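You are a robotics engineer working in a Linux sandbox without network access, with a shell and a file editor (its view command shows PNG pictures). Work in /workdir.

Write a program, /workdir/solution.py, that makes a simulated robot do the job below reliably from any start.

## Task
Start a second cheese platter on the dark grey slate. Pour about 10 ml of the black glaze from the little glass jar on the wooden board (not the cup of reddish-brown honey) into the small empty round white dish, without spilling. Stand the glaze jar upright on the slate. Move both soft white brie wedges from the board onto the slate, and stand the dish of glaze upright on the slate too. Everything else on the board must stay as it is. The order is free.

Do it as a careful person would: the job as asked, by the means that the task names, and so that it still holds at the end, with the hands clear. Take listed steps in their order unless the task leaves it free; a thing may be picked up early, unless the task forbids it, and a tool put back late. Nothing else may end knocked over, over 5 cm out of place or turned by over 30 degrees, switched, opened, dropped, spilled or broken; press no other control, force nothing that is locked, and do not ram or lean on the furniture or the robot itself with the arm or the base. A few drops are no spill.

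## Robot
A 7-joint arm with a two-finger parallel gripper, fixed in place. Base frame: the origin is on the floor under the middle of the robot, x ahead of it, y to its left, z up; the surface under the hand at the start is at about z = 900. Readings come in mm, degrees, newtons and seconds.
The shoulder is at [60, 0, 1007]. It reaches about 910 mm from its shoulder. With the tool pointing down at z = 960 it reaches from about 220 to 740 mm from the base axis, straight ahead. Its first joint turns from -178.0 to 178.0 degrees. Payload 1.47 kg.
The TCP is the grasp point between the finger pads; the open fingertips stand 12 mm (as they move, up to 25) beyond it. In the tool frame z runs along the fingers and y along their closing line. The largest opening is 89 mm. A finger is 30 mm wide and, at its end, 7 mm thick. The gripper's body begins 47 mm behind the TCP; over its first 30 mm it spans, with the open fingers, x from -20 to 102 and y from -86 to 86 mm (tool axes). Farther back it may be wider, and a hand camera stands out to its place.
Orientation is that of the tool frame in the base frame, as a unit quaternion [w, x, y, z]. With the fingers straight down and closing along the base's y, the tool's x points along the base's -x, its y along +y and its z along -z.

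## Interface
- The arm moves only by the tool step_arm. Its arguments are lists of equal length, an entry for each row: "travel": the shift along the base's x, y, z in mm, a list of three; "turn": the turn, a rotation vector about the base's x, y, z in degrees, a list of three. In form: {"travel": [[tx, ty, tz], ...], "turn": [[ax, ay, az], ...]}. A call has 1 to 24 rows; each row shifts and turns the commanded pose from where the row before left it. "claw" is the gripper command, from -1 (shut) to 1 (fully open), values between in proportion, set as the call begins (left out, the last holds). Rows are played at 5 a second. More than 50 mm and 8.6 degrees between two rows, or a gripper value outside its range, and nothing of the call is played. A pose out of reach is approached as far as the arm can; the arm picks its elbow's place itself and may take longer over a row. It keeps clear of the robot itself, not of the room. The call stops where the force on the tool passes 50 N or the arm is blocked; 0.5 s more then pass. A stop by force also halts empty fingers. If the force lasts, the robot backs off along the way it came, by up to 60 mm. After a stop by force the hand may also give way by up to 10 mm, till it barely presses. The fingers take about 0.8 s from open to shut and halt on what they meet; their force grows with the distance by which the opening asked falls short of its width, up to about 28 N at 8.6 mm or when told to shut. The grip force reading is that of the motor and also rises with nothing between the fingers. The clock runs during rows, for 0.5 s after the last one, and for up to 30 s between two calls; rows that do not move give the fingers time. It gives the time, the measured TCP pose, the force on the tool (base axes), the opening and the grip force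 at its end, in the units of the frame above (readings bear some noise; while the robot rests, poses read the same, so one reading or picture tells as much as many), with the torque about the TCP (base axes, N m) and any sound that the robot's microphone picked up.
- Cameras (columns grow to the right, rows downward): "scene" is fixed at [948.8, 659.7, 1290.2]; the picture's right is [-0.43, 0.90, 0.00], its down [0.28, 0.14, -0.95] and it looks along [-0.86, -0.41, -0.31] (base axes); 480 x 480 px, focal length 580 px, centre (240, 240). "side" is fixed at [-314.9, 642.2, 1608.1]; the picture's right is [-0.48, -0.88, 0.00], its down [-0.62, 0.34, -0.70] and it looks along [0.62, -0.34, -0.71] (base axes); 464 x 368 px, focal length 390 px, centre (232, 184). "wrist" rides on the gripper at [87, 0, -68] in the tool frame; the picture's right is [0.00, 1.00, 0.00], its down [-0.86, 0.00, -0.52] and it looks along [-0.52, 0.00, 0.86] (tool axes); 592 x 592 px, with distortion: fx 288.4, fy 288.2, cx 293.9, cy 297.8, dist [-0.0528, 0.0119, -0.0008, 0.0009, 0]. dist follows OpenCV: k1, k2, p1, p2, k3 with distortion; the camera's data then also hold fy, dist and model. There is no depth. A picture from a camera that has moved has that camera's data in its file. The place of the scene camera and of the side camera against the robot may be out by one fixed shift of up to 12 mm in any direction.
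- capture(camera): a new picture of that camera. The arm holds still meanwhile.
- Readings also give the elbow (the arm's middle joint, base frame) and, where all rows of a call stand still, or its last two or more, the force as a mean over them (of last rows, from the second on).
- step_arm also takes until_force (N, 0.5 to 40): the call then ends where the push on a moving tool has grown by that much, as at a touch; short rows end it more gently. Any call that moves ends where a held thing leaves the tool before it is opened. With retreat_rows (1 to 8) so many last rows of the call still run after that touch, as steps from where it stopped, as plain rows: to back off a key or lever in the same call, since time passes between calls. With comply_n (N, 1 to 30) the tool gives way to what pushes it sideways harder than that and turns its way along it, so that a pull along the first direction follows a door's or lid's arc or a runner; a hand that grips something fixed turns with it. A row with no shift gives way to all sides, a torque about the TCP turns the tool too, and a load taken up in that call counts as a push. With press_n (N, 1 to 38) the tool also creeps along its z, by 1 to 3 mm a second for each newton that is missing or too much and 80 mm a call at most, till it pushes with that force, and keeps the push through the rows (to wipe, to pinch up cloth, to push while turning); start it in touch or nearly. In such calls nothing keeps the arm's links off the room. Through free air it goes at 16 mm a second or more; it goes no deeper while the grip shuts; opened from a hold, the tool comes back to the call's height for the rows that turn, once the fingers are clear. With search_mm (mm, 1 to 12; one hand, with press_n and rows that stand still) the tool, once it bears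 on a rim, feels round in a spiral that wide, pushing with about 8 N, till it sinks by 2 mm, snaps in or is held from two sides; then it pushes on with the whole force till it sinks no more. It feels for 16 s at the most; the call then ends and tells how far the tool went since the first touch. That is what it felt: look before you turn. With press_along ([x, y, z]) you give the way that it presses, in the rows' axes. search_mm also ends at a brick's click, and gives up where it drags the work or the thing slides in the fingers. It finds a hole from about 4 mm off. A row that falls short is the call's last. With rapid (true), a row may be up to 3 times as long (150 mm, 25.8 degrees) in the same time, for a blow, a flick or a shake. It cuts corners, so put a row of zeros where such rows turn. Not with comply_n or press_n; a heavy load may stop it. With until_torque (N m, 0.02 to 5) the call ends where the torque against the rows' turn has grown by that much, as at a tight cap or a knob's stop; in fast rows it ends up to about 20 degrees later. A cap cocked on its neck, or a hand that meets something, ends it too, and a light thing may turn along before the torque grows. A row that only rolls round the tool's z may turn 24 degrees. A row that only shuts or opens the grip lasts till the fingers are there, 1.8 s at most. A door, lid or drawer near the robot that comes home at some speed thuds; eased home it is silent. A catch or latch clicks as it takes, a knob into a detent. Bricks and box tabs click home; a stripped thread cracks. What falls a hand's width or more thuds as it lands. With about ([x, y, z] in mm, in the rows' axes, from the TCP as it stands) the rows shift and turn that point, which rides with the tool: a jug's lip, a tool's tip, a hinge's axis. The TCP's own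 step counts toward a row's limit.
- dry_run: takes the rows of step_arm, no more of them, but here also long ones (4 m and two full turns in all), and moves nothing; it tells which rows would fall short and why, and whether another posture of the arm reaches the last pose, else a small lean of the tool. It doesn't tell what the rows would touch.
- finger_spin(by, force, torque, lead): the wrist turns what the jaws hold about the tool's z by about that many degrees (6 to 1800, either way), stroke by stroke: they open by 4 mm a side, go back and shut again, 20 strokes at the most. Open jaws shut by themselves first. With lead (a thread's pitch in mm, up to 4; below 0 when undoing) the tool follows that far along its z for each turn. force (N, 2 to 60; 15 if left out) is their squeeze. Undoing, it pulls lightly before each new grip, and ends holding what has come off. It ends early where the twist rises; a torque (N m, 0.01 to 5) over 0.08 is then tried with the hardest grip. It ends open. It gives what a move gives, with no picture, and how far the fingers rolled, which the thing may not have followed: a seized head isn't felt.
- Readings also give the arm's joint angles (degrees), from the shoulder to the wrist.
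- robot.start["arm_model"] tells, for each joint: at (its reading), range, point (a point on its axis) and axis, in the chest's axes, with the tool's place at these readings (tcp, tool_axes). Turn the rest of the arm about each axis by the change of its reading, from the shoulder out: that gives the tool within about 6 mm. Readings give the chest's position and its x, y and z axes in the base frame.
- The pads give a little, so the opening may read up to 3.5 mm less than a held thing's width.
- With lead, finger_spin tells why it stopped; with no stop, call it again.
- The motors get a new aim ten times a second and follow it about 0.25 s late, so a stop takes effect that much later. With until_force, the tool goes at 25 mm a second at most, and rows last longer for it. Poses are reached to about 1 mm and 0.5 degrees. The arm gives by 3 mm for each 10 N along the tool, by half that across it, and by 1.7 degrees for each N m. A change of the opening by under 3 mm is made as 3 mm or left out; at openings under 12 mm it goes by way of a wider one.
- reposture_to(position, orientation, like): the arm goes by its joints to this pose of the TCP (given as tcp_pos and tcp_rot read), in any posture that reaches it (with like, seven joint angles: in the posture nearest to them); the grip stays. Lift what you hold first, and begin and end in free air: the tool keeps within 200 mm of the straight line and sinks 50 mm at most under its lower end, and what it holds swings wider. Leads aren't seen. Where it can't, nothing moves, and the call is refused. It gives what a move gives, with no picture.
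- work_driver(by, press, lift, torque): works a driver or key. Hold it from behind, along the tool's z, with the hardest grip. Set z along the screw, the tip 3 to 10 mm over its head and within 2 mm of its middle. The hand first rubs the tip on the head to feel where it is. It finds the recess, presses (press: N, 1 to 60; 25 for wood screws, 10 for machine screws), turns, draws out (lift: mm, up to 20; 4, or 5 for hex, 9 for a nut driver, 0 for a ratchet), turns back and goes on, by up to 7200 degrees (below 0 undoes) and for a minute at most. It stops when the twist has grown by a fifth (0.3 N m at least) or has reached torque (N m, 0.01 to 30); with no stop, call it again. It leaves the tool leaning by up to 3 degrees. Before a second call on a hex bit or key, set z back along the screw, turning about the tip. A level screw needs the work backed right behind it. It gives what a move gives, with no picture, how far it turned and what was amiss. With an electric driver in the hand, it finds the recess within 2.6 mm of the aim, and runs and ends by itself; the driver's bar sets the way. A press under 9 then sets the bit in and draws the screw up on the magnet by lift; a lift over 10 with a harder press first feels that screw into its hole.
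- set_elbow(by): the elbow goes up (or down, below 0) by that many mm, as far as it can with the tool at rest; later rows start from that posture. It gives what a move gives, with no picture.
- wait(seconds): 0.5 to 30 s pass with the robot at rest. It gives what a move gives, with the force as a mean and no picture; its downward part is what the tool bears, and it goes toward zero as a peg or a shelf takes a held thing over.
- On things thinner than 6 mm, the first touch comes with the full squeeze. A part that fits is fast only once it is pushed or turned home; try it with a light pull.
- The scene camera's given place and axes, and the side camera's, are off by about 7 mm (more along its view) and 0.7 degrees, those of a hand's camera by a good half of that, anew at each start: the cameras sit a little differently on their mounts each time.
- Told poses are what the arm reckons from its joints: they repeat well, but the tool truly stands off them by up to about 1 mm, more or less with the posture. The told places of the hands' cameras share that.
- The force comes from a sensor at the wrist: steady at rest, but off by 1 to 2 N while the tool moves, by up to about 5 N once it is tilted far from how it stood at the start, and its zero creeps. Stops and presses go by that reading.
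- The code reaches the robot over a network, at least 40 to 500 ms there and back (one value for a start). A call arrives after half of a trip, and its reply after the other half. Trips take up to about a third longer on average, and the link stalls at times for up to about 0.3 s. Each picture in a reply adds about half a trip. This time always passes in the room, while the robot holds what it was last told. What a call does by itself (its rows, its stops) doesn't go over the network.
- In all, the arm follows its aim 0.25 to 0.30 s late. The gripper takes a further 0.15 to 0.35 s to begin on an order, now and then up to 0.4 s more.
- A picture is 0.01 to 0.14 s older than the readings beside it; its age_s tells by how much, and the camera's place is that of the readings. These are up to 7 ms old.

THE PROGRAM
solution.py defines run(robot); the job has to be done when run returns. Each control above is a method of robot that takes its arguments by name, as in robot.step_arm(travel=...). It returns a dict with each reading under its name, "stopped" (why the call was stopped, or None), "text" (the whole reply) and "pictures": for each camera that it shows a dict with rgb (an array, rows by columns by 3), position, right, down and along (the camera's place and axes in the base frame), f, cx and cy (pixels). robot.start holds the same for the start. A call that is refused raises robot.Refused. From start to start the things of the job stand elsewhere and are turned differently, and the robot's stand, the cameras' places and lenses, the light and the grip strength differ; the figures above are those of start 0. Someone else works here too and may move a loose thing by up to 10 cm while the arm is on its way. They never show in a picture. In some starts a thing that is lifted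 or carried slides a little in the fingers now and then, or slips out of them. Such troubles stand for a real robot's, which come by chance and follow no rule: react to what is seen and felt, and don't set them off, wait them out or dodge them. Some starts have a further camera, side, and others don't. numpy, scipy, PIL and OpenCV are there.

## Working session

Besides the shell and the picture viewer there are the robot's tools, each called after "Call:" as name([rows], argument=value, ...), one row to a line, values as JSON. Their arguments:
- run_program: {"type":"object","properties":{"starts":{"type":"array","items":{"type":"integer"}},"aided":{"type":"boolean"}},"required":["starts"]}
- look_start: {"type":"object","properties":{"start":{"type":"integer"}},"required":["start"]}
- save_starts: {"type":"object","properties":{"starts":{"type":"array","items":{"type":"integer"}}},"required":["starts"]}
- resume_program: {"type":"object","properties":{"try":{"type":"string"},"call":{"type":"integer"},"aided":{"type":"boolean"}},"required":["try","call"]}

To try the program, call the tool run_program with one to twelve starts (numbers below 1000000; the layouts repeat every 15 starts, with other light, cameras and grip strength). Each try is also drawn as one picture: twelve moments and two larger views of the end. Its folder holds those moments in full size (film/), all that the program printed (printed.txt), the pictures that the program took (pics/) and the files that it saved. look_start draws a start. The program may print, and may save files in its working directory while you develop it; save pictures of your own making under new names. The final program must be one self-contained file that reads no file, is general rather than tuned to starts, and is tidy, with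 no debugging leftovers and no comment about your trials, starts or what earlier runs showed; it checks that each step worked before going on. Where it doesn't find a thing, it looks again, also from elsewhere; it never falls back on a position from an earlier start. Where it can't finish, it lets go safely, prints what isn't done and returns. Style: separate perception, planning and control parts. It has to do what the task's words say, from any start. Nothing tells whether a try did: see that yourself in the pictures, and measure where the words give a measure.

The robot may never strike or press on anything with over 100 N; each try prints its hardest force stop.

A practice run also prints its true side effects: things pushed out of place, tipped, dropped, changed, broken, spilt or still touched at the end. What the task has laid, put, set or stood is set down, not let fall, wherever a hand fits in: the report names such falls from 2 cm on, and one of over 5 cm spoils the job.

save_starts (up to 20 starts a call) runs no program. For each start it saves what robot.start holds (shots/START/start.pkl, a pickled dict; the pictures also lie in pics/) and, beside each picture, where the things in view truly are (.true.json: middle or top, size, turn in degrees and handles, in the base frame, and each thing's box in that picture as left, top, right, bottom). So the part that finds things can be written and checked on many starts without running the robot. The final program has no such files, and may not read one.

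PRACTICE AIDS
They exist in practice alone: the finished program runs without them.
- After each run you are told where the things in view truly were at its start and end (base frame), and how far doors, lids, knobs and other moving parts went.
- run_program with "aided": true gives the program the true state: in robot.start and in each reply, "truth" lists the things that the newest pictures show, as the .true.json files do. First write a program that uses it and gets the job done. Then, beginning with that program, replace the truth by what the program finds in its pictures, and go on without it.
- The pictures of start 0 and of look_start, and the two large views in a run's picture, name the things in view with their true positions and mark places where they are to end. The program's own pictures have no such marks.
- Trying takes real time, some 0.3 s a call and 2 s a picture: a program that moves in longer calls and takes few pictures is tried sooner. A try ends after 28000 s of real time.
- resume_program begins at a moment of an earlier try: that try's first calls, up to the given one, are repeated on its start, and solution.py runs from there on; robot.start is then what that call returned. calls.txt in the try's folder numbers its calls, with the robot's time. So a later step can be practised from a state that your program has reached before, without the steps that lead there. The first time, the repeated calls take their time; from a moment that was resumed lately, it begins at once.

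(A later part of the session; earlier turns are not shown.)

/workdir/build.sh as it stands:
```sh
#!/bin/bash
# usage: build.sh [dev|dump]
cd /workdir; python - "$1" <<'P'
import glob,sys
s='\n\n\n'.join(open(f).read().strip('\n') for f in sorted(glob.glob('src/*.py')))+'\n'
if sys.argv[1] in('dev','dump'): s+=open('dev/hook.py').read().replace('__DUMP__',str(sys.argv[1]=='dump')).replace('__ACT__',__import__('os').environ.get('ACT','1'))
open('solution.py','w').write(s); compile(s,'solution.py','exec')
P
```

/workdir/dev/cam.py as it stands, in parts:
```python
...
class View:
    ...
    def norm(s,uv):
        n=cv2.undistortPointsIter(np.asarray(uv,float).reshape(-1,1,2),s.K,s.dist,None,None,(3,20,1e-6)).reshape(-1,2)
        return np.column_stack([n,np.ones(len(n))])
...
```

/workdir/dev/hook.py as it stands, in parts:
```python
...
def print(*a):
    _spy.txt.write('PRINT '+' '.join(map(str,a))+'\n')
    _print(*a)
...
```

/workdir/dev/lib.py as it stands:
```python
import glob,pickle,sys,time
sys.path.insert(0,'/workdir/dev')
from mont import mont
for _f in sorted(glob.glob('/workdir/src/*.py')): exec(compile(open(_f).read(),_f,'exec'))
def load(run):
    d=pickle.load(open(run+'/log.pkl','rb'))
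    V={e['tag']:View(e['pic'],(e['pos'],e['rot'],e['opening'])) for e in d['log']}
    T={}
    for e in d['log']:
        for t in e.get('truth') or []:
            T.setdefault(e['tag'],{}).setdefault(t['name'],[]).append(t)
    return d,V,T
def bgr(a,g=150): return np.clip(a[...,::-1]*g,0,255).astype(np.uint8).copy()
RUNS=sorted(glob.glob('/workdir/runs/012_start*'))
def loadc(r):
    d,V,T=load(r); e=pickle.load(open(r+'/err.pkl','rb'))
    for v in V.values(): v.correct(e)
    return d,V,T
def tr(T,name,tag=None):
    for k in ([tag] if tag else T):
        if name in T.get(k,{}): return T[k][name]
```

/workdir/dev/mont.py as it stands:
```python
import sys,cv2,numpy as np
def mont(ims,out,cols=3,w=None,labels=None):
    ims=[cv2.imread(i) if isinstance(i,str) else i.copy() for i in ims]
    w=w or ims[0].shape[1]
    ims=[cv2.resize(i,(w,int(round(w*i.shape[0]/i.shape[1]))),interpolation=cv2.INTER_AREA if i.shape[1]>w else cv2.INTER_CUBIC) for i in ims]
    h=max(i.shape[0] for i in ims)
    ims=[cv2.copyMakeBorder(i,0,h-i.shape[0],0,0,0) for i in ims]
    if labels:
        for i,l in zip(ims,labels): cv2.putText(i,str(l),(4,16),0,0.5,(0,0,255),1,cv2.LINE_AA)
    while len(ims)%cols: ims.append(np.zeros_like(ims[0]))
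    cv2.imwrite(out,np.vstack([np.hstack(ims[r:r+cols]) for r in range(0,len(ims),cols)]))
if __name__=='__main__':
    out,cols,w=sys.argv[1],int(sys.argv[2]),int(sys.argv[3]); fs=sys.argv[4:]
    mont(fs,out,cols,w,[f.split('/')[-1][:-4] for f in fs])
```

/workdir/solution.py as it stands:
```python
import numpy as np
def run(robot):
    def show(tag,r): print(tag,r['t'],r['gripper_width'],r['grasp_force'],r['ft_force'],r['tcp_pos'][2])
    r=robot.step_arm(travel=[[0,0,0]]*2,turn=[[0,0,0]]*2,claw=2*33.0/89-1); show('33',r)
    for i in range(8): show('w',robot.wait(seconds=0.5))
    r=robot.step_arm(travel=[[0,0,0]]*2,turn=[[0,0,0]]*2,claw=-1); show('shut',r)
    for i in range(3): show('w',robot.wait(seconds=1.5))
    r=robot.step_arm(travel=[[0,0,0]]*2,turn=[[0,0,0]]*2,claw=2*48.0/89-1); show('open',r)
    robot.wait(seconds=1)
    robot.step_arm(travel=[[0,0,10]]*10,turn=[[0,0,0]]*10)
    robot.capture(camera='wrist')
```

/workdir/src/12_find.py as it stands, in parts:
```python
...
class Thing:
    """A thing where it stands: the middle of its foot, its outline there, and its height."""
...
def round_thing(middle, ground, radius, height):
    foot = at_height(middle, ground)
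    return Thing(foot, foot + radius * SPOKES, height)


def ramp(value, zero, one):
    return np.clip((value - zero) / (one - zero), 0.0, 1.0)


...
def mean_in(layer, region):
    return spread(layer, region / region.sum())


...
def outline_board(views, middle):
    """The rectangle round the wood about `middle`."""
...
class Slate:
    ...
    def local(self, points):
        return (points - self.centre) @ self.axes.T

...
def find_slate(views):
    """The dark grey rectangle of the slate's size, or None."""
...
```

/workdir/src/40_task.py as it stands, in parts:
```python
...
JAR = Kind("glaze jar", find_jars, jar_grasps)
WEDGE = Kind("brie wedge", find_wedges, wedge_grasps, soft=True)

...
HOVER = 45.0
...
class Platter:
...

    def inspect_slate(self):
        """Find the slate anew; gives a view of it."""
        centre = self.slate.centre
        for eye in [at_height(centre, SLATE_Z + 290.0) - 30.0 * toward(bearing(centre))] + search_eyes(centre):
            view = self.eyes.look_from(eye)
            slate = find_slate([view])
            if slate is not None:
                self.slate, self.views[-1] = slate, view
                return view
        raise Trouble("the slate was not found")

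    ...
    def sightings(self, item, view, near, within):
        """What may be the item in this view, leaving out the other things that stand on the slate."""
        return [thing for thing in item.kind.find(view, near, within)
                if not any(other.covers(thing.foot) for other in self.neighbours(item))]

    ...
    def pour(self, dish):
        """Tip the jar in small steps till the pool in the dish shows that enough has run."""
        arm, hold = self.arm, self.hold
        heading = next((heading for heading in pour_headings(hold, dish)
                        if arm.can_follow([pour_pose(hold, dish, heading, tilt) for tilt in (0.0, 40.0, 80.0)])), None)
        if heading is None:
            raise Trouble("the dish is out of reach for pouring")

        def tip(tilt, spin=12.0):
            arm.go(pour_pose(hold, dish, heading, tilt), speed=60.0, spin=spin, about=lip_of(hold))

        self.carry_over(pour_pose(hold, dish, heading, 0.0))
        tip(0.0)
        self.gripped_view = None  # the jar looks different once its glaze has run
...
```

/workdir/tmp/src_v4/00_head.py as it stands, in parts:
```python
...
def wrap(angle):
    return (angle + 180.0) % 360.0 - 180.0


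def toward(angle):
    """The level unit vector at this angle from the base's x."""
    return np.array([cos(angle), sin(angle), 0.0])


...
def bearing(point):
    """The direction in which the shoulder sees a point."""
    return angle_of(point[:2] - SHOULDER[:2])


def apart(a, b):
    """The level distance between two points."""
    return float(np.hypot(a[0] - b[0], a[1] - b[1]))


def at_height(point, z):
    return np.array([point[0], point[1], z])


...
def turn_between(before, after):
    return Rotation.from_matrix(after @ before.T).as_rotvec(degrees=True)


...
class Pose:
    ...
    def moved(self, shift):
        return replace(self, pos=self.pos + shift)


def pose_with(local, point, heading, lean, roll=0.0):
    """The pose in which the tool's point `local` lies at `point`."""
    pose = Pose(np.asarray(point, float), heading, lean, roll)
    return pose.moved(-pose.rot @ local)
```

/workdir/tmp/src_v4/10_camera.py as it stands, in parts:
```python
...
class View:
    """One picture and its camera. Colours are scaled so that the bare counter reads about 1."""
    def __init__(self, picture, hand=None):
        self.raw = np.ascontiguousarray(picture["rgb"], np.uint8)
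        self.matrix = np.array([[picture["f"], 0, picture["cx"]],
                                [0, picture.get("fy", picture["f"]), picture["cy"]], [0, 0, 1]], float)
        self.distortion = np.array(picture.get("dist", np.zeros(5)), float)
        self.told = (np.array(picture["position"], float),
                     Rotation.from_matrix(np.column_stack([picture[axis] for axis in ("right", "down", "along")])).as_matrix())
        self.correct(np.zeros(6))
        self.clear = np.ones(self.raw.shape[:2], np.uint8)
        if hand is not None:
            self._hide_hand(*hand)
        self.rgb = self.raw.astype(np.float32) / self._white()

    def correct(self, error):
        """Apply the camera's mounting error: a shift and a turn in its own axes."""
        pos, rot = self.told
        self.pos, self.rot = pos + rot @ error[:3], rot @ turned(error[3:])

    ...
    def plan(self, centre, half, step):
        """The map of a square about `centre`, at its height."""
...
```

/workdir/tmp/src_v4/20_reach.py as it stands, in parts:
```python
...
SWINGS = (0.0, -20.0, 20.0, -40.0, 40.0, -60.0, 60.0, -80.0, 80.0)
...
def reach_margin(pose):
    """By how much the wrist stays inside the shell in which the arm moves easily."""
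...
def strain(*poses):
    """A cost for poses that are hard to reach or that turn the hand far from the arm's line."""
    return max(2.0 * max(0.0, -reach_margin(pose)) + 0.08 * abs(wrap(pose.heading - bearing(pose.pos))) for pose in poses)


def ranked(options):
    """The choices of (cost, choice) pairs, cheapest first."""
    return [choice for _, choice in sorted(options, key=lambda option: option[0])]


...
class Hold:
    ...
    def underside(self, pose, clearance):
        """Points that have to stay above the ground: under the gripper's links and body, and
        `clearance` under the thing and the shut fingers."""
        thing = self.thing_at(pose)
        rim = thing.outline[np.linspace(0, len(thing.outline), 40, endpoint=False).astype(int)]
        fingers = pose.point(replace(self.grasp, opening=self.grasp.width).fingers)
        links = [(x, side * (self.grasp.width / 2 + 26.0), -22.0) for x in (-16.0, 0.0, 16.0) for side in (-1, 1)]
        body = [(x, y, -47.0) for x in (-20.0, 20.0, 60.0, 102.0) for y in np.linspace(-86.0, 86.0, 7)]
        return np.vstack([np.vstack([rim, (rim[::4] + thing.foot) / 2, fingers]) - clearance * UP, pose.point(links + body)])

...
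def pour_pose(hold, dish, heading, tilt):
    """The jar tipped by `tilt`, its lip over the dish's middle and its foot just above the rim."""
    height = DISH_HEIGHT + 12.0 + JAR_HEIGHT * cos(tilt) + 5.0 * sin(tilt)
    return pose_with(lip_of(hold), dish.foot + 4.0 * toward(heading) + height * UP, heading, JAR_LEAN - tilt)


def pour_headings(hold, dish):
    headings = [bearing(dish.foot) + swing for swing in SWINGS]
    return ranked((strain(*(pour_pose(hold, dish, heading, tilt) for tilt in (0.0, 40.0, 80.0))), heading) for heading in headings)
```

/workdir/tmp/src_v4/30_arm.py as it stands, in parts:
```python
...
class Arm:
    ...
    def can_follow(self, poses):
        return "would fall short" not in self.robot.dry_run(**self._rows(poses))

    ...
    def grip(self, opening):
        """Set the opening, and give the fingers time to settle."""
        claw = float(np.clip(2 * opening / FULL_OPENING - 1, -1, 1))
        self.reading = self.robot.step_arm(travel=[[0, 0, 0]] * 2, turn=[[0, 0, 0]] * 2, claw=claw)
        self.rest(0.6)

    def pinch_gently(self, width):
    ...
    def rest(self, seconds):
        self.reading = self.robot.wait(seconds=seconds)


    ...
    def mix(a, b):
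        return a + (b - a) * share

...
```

```bash
cd /workdir && ls runs/027_start90/pics | tail -4; cat > dev/t33.py <<'E'
exec(open('/workdir/dev/lib.py').read())
import json
from PIL import Image
d,V,T=loadc('runs/026_start90')
e=pickle.load(open('runs/026_start90/err.pkl','rb'))
before=V[[k for k in V if k.startswith('165:')][0]]
f=sorted(glob.glob('runs/027_start90/pics/*wrist.json'))[-1]
p=json.load(open(f)); p['rgb']=np.array(Image.open(f[:-5]+'.png').convert('RGB'))
after=View(p); after.correct(e)
ims=[bgr(v.plan(np.array([450.,515,935]),60,0.2).rgb) for v in (before,after)]
cv2.imwrite('tmp/a.png',np.hstack(ims))
E
python dev/t33.py
```

```text
225_wrist.json
225_wrist.png
```

View /workdir/tmp/a.png

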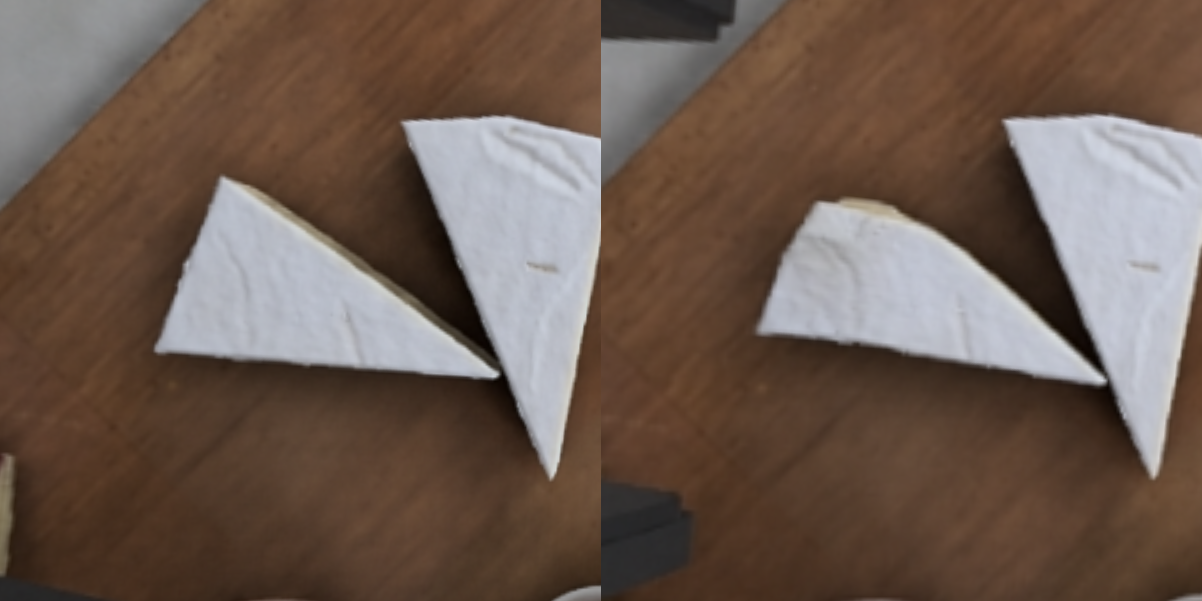

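```bash
cd /workdir && cat > dev/t34.py <<'E'
exec(open('/workdir/dev/lib.py').read())
rows=[]
for r in sys.argv[1:]:
    d,V,T=loadc(r)
    k=[k for k in V if 'inspect_slate' in k][-1]
    ims=[]
    for w in T[k]['brie wedge'][:2]:
        c=np.array(w['centre'],float); c[2]=928
        im=bgr(V[k].plan(c,45,0.3).rgb,130); cv2.putText(im,r[-2:],(5,20),0,0.7,(0,255,255),2); ims.append(im)
    rows.append(np.vstack(ims))
n=4
while len(rows)%n: rows.append(rows[0]*0)
cv2.imwrite('tmp/a.png',np.vstack([np.hstack(rows[i:i+n]) for i in range(0,len(rows),n)]))
E
python dev/t34.py runs/026_start{88,90,89,87,86,91,85} runs/025_start52
```

```text
(no output)
```

View /workdir/tmp/a.png

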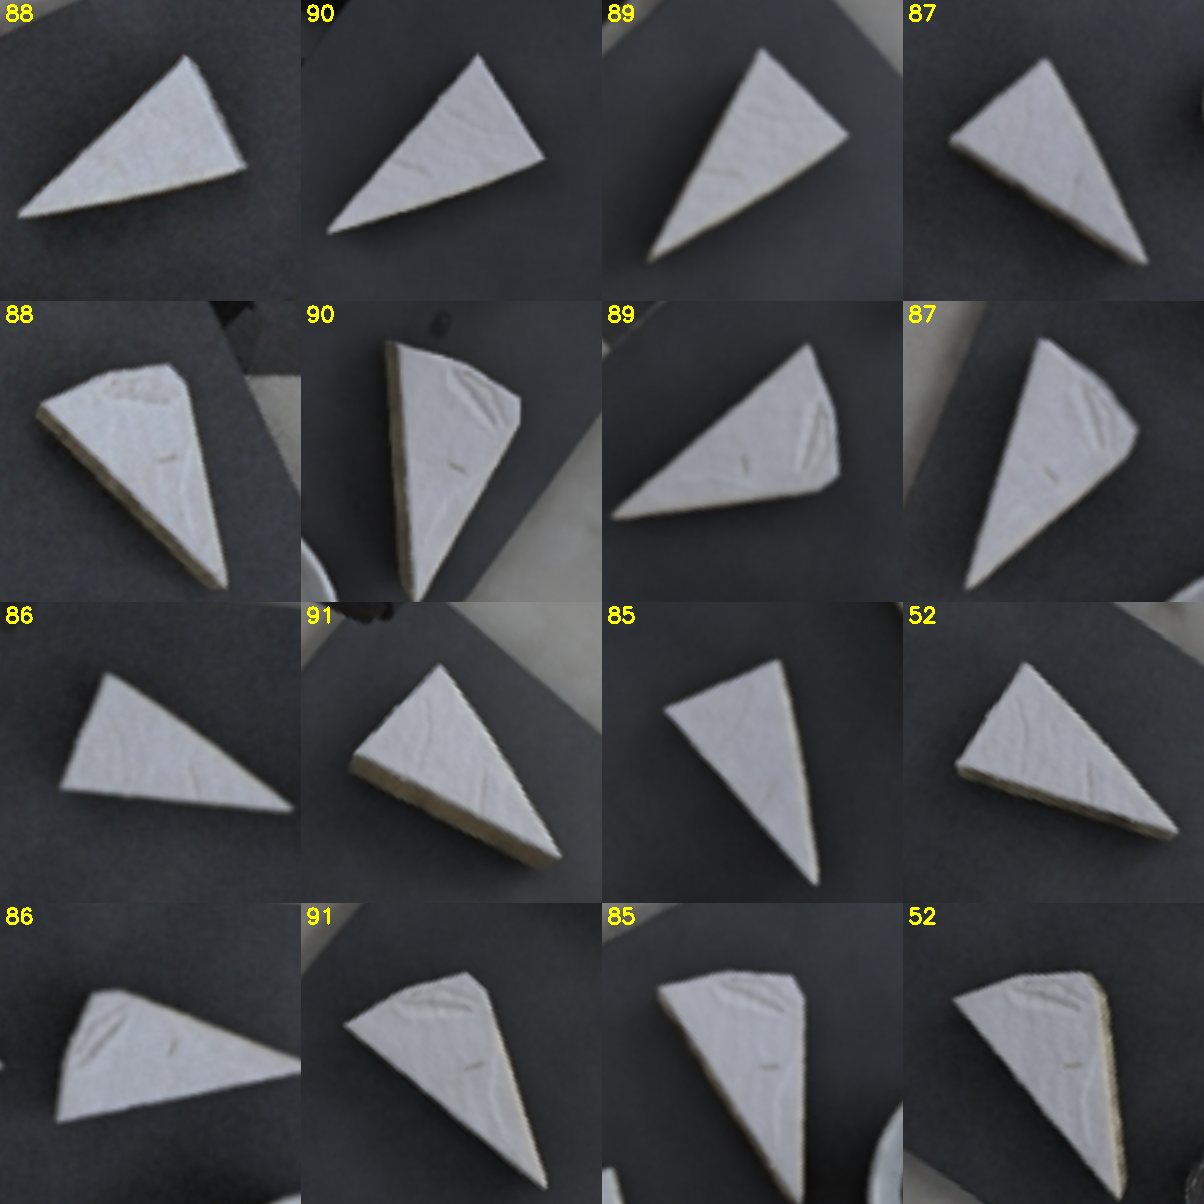

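```bash
cd /workdir && python - <<'E'
p='src/30_arm.py'
s=open(p).read()
old='''        """Set the opening, and give the fingers time to settle."""
        claw = float(np.clip(2 * opening / FULL_OPENING - 1, -1, 1))
        self.reading = self.robot.step_arm(travel=[[0, 0, 0]] * 2, turn=[[0, 0, 0]] * 2, claw=claw)
        self.rest(0.6)
'''
new='''        """Set the opening, and wait till the fingers have settled."""
        claw = float(np.clip(2 * opening / FULL_OPENING - 1, -1, 1))
        self.reading = self.robot.step_arm(travel=[[0, 0, 0]] * 2, turn=[[0, 0, 0]] * 2, claw=claw)
        for _ in range(3):
            before = self.opening
            self.rest(0.6)
            if abs(self.opening - before) < 0.8:
                break
'''
assert old in s
open(p,'w').write(s.replace(old,new))
E
./build.sh; python -m pyflakes solution.py 2>&1 | head; python - <<'E'
import ast,re
s=open('/workdir/solution.py').read()
t=ast.parse(s)
names=set()
for n in ast.walk(t):
    if isinstance(n,(ast.FunctionDef,ast.ClassDef)): names.add(n.name)
    elif isinstance(n,ast.Name) and isinstance(n.ctx,ast.Store): names.add(n.id)
    elif isinstance(n,ast.Attribute) and isinstance(n.ctx,ast.Store): names.add(n.attr)
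    elif isinstance(n,ast.alias): names.add(n.asname or n.name)
    elif isinstance(n,ast.arg): names.add(n.arg)
print('single use:',[n for n in sorted(names) if len(re.findall(r'\b'+n+r'\b',s))<2])
print(len(s.splitlines()),max(map(len,s.splitlines())),sum(len(l)>120 for l in s.splitlines()))
print([ (i+1,l) for i,l in enumerate(s.splitlines()) if '#' in l])
print('open(' in s,'truth' in s, re.findall(r'\n{4,}',s))
E
```

```text
python3.13: No module named pyflakes
single use: []
1377 145 32
[(21, '# ------------------------------------------------------------------ the things and the hand'), (30, 'GLAZE_LEVEL, POOL_LEVEL = 35.0, 10.0  # above the foot of the jar and of the dish'), (48, '# ------------------------------------------------------------------ geometry'), (130, '# ------------------------------------------------------------------ perception: cameras'), (269, '# ------------------------------------------------------------------ perception: things'), (564, '# ------------------------------------------------------------------ perception: surroundings'), (629, '# ------------------------------------------------------------------ planning'), (866, '# ------------------------------------------------------------------ control'), (872, '    CLEAR_Z = BOARD_Z + 100.0  # the fingers pass over the food'), (873, '    FREE_Z = BOARD_Z + 150.0  # also on a way that sags'), (1057, '# ------------------------------------------------------------------ the job'), (1077, '    place: np.ndarray = None  # where it was last seen or let go'), (1079, '    on_slate: Thing = None  # as it stands there, once that has been seen'), (1085, 'MOST_SLIDE = 6.0  # a jar that has slid farther in the fingers is put down and taken anew'), (1088, "STEEPEST_VIEW = 66.0  # beyond this tilt the dish's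 wall hides the pool from the camera"), (1090, "POOL_DEPTH = 3.7  # while it spreads over the dish's floor"), (1091, 'POOL_FORMED, POOL_ENOUGH, POOL_AMPLE = 15.0, 25.5, 29.5  # its radii at about 3, 8 and 13 ml'), (1100, '        self.views = []  # the overviews, and last the newest view of the slate'), (1102, '        self.final_tilts = {}  # for each tilt reached, the one at which its pool promises enough'), (1105, '    # -- looking'), (1195, '    # -- handling'), (1291, '    # -- pouring'), (1306, '        self.gripped_view = None  # the jar looks different once its glaze has run'), (1339, '    # -- the steps')]
False False []
```

```bash
cd /workdir && awk 'length>120 {print FILENAME":"FNR": "$0}' src/*.py
```

```text
src/10_camera.py:41:                      Rotation.from_matrix(np.column_stack([picture[axis] for axis in ("right", "down", "along")])).as_matrix())
src/10_camera.py:122:         matches = np.array([(best.queryIdx, best.trainIdx) for best, second in cv2.BFMatcher().knnMatch(looks_a, looks_b, k=2)
src/12_find.py:14:         return cv2.pointPolygonTest(self.outline[:, :2].astype(np.float32), (float(point[0]), float(point[1])), False) > 0
src/12_find.py:58:     return sum(layer * plan.seen for plan, layer in zip(plans, layers)) / np.maximum(sum(plan.seen * 1.0 for plan in plans), 1.0)
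src/12_find.py:143:         margin = np.minimum(SLATE_HALF[0] - np.abs(x * cos(yaw) + y * sin(yaw)), SLATE_HALF[1] - np.abs(y * cos(yaw) - x * sin(yaw)))
src/12_find.py:157:     sides = [(sign * np.eye(2)[axis], share * np.eye(2)[1 - axis]) for axis in (0, 1) for sign in (1, -1) for share in along]
src/12_find.py:162:         levers = np.column_stack([normals[:, :2], np.radians(np.cross(points - slate.centre, normals)[:, 2]), np.ones(len(sides))])
src/12_find.py:199:     return round_thing(rim, dish.foot[2], DISH_RADIUS, DISH_HEIGHT) if agreement > 0.3 and apart(rim, dish.foot) < 6.0 else None
src/12_find.py:213:     slope = ndimage.gaussian_filter1d(np.log(grey + 0.1), 2.5, axis=1, order=1) * inside * (np.abs(radii - outermost) < 2.0)
src/12_find.py:227:     black = mean_in(ramp(plan.grey, 0.5, 0.35) * ramp(plan.rgb[..., 0] - plan.rgb[..., 2], 0.07, 0.03) * plan.seen, disc)
src/12_find.py:272:     if not (cv2.contourArea(hull) > 0.85 * area and 25.0 < facing.min() < 55.0 and 55.0 < np.median(facing) and facing.max() < 100.0):
src/12_find.py:275:     outline = np.vstack([np.linspace(a, b, int(apart(a, b)) + 1, endpoint=False) for a, b in zip(rim, np.roll(rim, -1, axis=0))])
src/12_find.py:293:     return sorted((wedge for wedge in wedges if apart(wedge.foot, near) < within), key=lambda wedge: apart(wedge.foot, near))
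src/20_reach.py:22:     return max(2.0 * max(0.0, -reach_margin(pose)) + 0.08 * abs(wrap(pose.heading - bearing(pose.pos))) for pose in poses)
src/20_reach.py:34:     return ranked((strain(lifted.moved(shift * line)) + 0.2 * abs(shift), lifted.moved(shift * line)) for shift in range(-100, 101, 20))[0]
src/20_reach.py:39:     poses = [pose_with(camera, eye, bearing(eye) + swing, lean) for swing in SWINGS for lean in (10.0, 20.0, 30.0, 40.0)]
src/20_reach.py:50:     return [min((pose_with(camera, board - back * toward(line) + height * UP, line + swing, lean) for back in range(least, 400, 20)), key=strain)
src/20_reach.py:113:             cost = 0.6 * width + 0.3 * abs(shift - 3.0) + 0.1 * abs(lean - 15.0) + 2.0 * max(0.0, 6.0 - corner + flat_from)
src/20_reach.py:149:         return np.vstack([np.vstack([rim, (rim[::4] + thing.foot) / 2, fingers]) - clearance * UP, pose.point(links + body)])
src/20_reach.py:152:         return Thing(pose.point(self.local(self.thing.foot)), pose.point(self.local(self.thing.outline)), self.thing.height)
src/20_reach.py:235:     return ranked((strain(*(pour_pose(hold, dish, heading, tilt) for tilt in (0.0, 40.0, 80.0))), heading) for heading in headings)
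src/30_arm.py:52:         if self.pose is None or apart(self.pose.pos, target.pos) > 120.0 or abs(self.pose.heading - target.heading) > 45.0:
src/30_arm.py:95:         times = np.cumsum([0.0] + [max(np.linalg.norm(b.pos - a.pos) / speed, np.linalg.norm(turn_between(a.rot, b.rot)) / spin)
src/30_arm.py:155:         point = at_height(SHOULDER, point[2]) + mix(apart(a, SHOULDER), apart(b, SHOULDER)) * toward(mix(bearing(a), bearing(b)))
src/30_arm.py:156:     return pose_with(about, point, mix(start.heading, end.heading), mix(start.lean, end.lean), mix(start.roll, end.roll))
src/40_task.py:12:         return [View(picture, hand if name == "wrist" else None) for name, picture in self.robot.start["pictures"].items()]
src/40_task.py:89:         for radius, swings in ((420.0, (40.0, 0.0, -35.0)), (350.0, (-20.0, 20.0)), (420.0, (75.0, -70.0)), (520.0, (-55.0, 0.0, 55.0))):
src/40_task.py:98:         self.board, self.slate, self.views = outline_board(wide, board), find_slate(wide) or self.slate, wide + wide[-1:]
src/40_task.py:100:                                            ([self.jar], close[::-1], board, 300.0), (self.wedges, close[::-1], board, 300.0)):
src/40_task.py:154:             things = [thing for ground in (BOARD_Z, COUNTER_Z) for thing in self.sightings(item, view, at_height(eye, ground), 400.0)
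src/40_task.py:179:         grasp = next((grasp for grasp in grasps[:30] if arm.can_follow([grasp.pose.moved(2 * HOVER * UP), grasp.pose])), None)
src/40_task.py:200:         return self.hold is not None and self.arm.squeeze > 1.0 and self.arm.opening > max(2.5, 0.6 * self.hold.grasp.width)
```

```bash
cd /workdir && cp -r src tmp/src_v5 && python - <<'E'
def sub(p,pairs):
    s=open(p).read()
    for a,b in pairs:
        assert s.count(a)==1,(p,a,s.count(a))
        s=s.replace(a,b)
    open(p,'w').write(s)
sub('src/10_camera.py',[
('''        self.told = (np.array(picture["position"], float),
                     Rotation.from_matrix(np.column_stack([picture[axis] for axis in ("right", "down", "along")])).as_matrix())
''','''        axes = np.column_stack([picture[axis] for axis in ("right", "down", "along")])
        self.told = np.array(picture["position"], float), Rotation.from_matrix(axes).as_matrix()
'''),
('''        matches = np.array([(best.queryIdx, best.trainIdx) for best, second in cv2.BFMatcher().knnMatch(looks_a, looks_b, k=2)
''','''        matches = np.array([(best.queryIdx, best.trainIdx)
                            for best, second in cv2.BFMatcher().knnMatch(looks_a, looks_b, k=2)
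'''),
])
sub('src/12_find.py',[
('''        return cv2.pointPolygonTest(self.outline[:, :2].astype(np.float32), (float(point[0]), float(point[1])), False) > 0
''','''        polygon = self.outline[:, :2].astype(np.float32)
        return cv2.pointPolygonTest(polygon, (float(point[0]), float(point[1])), False) > 0
'''),
('''    return sum(layer * plan.seen for plan, layer in zip(plans, layers)) / np.maximum(sum(plan.seen * 1.0 for plan in plans), 1.0)
''','''    total = sum(layer * plan.seen for plan, layer in zip(plans, layers))
    return total / np.maximum(sum(plan.seen * 1.0 for plan in plans), 1.0)
'''),
('''        margin = np.minimum(SLATE_HALF[0] - np.abs(x * cos(yaw) + y * sin(yaw)), SLATE_HALF[1] - np.abs(y * cos(yaw) - x * sin(yaw)))
''','''        margin = np.minimum(SLATE_HALF[0] - np.abs(x * cos(yaw) + y * sin(yaw)),
                            SLATE_HALF[1] - np.abs(y * cos(yaw) - x * sin(yaw)))
'''),
('''    sides = [(sign * np.eye(2)[axis], share * np.eye(2)[1 - axis]) for axis in (0, 1) for sign in (1, -1) for share in along]
''','''    sides = [(sign * np.eye(2)[axis], share * np.eye(2)[1 - axis])
             for axis, sign, share in product((0, 1), (1, -1), along)]
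'''),
('''        levers = np.column_stack([normals[:, :2], np.radians(np.cross(points - slate.centre, normals)[:, 2]), np.ones(len(sides))])
''','''        swings = np.radians(np.cross(points - slate.centre, normals)[:, 2])
        levers = np.column_stack([normals[:, :2], swings, np.ones(len(sides))])
'''),
('''    return round_thing(rim, dish.foot[2], DISH_RADIUS, DISH_HEIGHT) if agreement > 0.3 and apart(rim, dish.foot) < 6.0 else None
''','''    in_place = agreement > 0.3 and apart(rim, dish.foot) < 6.0
    return round_thing(rim, dish.foot[2], DISH_RADIUS, DISH_HEIGHT) if in_place else None
'''),
('''    slope = ndimage.gaussian_filter1d(np.log(grey + 0.1), 2.5, axis=1, order=1) * inside * (np.abs(radii - outermost) < 2.0)
''','''    slope = ndimage.gaussian_filter1d(np.log(grey + 0.1), 2.5, axis=1, order=1)
    slope *= inside & (np.abs(radii - outermost) < 2.0)
'''),
('''    black = mean_in(ramp(plan.grey, 0.5, 0.35) * ramp(plan.rgb[..., 0] - plan.rgb[..., 2], 0.07, 0.03) * plan.seen, disc)
''','''    redness = plan.rgb[..., 0] - plan.rgb[..., 2]
    black = mean_in(ramp(plan.grey, 0.5, 0.35) * ramp(redness, 0.07, 0.03) * plan.seen, disc)
'''),
('''    if not (cv2.contourArea(hull) > 0.85 * area and 25.0 < facing.min() < 55.0 and 55.0 < np.median(facing) and facing.max() < 100.0):
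''','''    back, short_side, long_side = np.sort(facing)
    if not (cv2.contourArea(hull) > 0.85 * area and 25.0 < back < 55.0 < short_side and long_side < 100.0):
'''),
('''    outline = np.vstack([np.linspace(a, b, int(apart(a, b)) + 1, endpoint=False) for a, b in zip(rim, np.roll(rim, -1, axis=0))])
''','''    outline = np.vstack([np.linspace(a, b, int(apart(a, b)) + 1, endpoint=False)
                         for a, b in zip(rim, np.roll(rim, -1, axis=0))])
'''),
('''    return sorted((wedge for wedge in wedges if apart(wedge.foot, near) < within), key=lambda wedge: apart(wedge.foot, near))
''','''    wedges.sort(key=lambda wedge: apart(wedge.foot, near))
    return [wedge for wedge in wedges if apart(wedge.foot, near) < within]
'''),
])
sub('src/20_reach.py',[
('''    return max(2.0 * max(0.0, -reach_margin(pose)) + 0.08 * abs(wrap(pose.heading - bearing(pose.pos))) for pose in poses)
''','''    return max(2.0 * max(0.0, -reach_margin(pose)) + 0.08 * abs(wrap(pose.heading - bearing(pose.pos)))
               for pose in poses)
'''),
('''    return ranked((strain(lifted.moved(shift * line)) + 0.2 * abs(shift), lifted.moved(shift * line)) for shift in range(-100, 101, 20))[0]
''','''    shift = min(range(-100, 101, 20), key=lambda shift: strain(lifted.moved(shift * line)) + 0.2 * abs(shift))
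    return lifted.moved(shift * line)
'''),
('''    poses = [pose_with(camera, eye, bearing(eye) + swing, lean) for swing in SWINGS for lean in (10.0, 20.0, 30.0, 40.0)]
''','''    poses = [pose_with(camera, eye, bearing(eye) + swing, lean)
             for swing, lean in product(SWINGS, (10.0, 20.0, 30.0, 40.0))]
'''),
('''    return [min((pose_with(camera, board - back * toward(line) + height * UP, line + swing, lean) for back in range(least, 400, 20)), key=strain)
''','''    return [min((pose_with(camera, board - back * toward(line) + height * UP, line + swing, lean)
                 for back in range(least, 400, 20)), key=strain)
'''),
('''            cost = 0.6 * width + 0.3 * abs(shift - 3.0) + 0.1 * abs(lean - 15.0) + 2.0 * max(0.0, 6.0 - corner + flat_from)
''','''            unbacked = max(0.0, 6.0 - corner + flat_from)
            cost = 0.6 * width + 0.3 * abs(shift - 3.0) + 0.1 * abs(lean - 15.0) + 2.0 * unbacked
'''),
('''        return np.vstack([np.vstack([rim, (rim[::4] + thing.foot) / 2, fingers]) - clearance * UP, pose.point(links + body)])
''','''        lowest = np.vstack([rim, (rim[::4] + thing.foot) / 2, fingers])
        return np.vstack([lowest - clearance * UP, pose.point(links + body)])
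'''),
('''        return Thing(pose.point(self.local(self.thing.foot)), pose.point(self.local(self.thing.outline)), self.thing.height)
''','''        thing = self.thing
        return Thing(pose.point(self.local(thing.foot)), pose.point(self.local(thing.outline)), thing.height)
'''),
('''    return ranked((strain(*(pour_pose(hold, dish, heading, tilt) for tilt in (0.0, 40.0, 80.0))), heading) for heading in headings)
''','''    return sorted(headings, key=lambda heading: strain(*pour_path(hold, dish, heading)))
'''),
('''def pour_headings(hold, dish):
''','''def pour_path(hold, dish, heading):
    return [pour_pose(hold, dish, heading, tilt) for tilt in (0.0, 40.0, 80.0)]


def pour_headings(hold, dish):
'''),
])
sub('src/30_arm.py',[
('''        if self.pose is None or apart(self.pose.pos, target.pos) > 120.0 or abs(self.pose.heading - target.heading) > 45.0:
''','''        if (self.pose is None or apart(self.pose.pos, target.pos) > 120.0
                or abs(self.pose.heading - target.heading) > 45.0):
'''),
('''        times = np.cumsum([0.0] + [max(np.linalg.norm(b.pos - a.pos) / speed, np.linalg.norm(turn_between(a.rot, b.rot)) / spin)
''','''        times = np.cumsum([0.0] + [max(np.linalg.norm(b.pos - a.pos) / speed,
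                                       np.linalg.norm(turn_between(a.rot, b.rot)) / spin)
'''),
('''        point = at_height(SHOULDER, point[2]) + mix(apart(a, SHOULDER), apart(b, SHOULDER)) * toward(mix(bearing(a), bearing(b)))
    return pose_with(about, point, mix(start.heading, end.heading), mix(start.lean, end.lean), mix(start.roll, end.roll))
''','''        radius = mix(apart(a, SHOULDER), apart(b, SHOULDER))
        point = at_height(SHOULDER, point[2]) + radius * toward(mix(bearing(a), bearing(b)))
    return pose_with(about, point, mix(start.heading, end.heading),
                     mix(start.lean, end.lean), mix(start.roll, end.roll))
'''),
])
sub('src/40_task.py',[
('''        return [View(picture, hand if name == "wrist" else None) for name, picture in self.robot.start["pictures"].items()]
''','''        return [View(picture, hand if name == "wrist" else None)
                for name, picture in self.robot.start["pictures"].items()]
'''),
('''        for radius, swings in ((420.0, (40.0, 0.0, -35.0)), (350.0, (-20.0, 20.0)), (420.0, (75.0, -70.0)), (520.0, (-55.0, 0.0, 55.0))):
''','''        for radius, swings in ((420.0, (40.0, 0.0, -35.0)), (350.0, (-20.0, 20.0)),
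                               (420.0, (75.0, -70.0)), (520.0, (-55.0, 0.0, 55.0))):
'''),
('''        self.board, self.slate, self.views = outline_board(wide, board), find_slate(wide) or self.slate, wide + wide[-1:]
''','''        self.board, self.slate = outline_board(wide, board), find_slate(wide) or self.slate
        self.views = wide + wide[-1:]
'''),
('''                                           ([self.jar], close[::-1], board, 300.0), (self.wedges, close[::-1], board, 300.0)):
''','''                                           ([self.jar], close[::-1], board, 300.0),
                                           (self.wedges, close[::-1], board, 300.0)):
'''),
('''            things = [thing for ground in (BOARD_Z, COUNTER_Z) for thing in self.sightings(item, view, at_height(eye, ground), 400.0)
''','''            things = [thing for ground in (BOARD_Z, COUNTER_Z)
                      for thing in self.sightings(item, view, at_height(eye, ground), 400.0)
'''),
('''        grasp = next((grasp for grasp in grasps[:30] if arm.can_follow([grasp.pose.moved(2 * HOVER * UP), grasp.pose])), None)
''','''        grasp = next((grasp for grasp in grasps[:30]
                      if arm.can_follow([grasp.pose.moved(2 * HOVER * UP), grasp.pose])), None)
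'''),
('''        return self.hold is not None and self.arm.squeeze > 1.0 and self.arm.opening > max(2.5, 0.6 * self.hold.grasp.width)
''','''        return (self.hold is not None and self.arm.squeeze > 1.0
                and self.arm.opening > max(2.5, 0.6 * self.hold.grasp.width))
'''),
('''                        if arm.can_follow([pour_pose(hold, dish, heading, tilt) for tilt in (0.0, 40.0, 80.0)])), None)
''','''                        if arm.can_follow(pour_path(hold, dish, heading))), None)
'''),
])
E
awk 'length>120 {print FILENAME":"FNR": "$0}' src/*.py; ./build.sh; cat > dev/t35.py <<'E'
# old vs new source on logged pictures
import glob,pickle,numpy as np
def ns(d):
    g={'__name__':'builtins'}
    for f in sorted(glob.glob(d+'/*.py')): exec(compile(open(f).read(),f,'exec'),g)
    return g
A,B=ns('tmp/src_v5'),ns('src')
d=pickle.load(open('runs/026_start88/log.pkl','rb'))
def res(g):
    out=[]
    for e in d['log']:
        v=g['View'](e['pic'],(e['pos'],e['rot'],e['opening']))
        if 'inspect' in e['tag']:
            s=g['find_slate']([v]); out+=[*s.centre,s.yaw]
            for f in('find_dishes','find_jars','find_wedges'):
                for t in g[f](v,s.centre,160.): 
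                    out+=[*t.foot]
                    if f=='find_dishes': out+=[g['pool_radius'](v,t),*g['follow_dish'](v,t).foot]
                    if f=='find_wedges': out+=[c for c,_ in g['wedge_grasps'](t)]
    p=g['Pose'](np.array([800.,100,950]),10,20); out+=[*g['above'](p,1066).pos]
    return np.array(out)
a,b=res(A),res(B); print(a.shape,b.shape,np.abs(a-b).max())
E
python dev/t35.py
```

```text
(245,) (245,) 0.0
```

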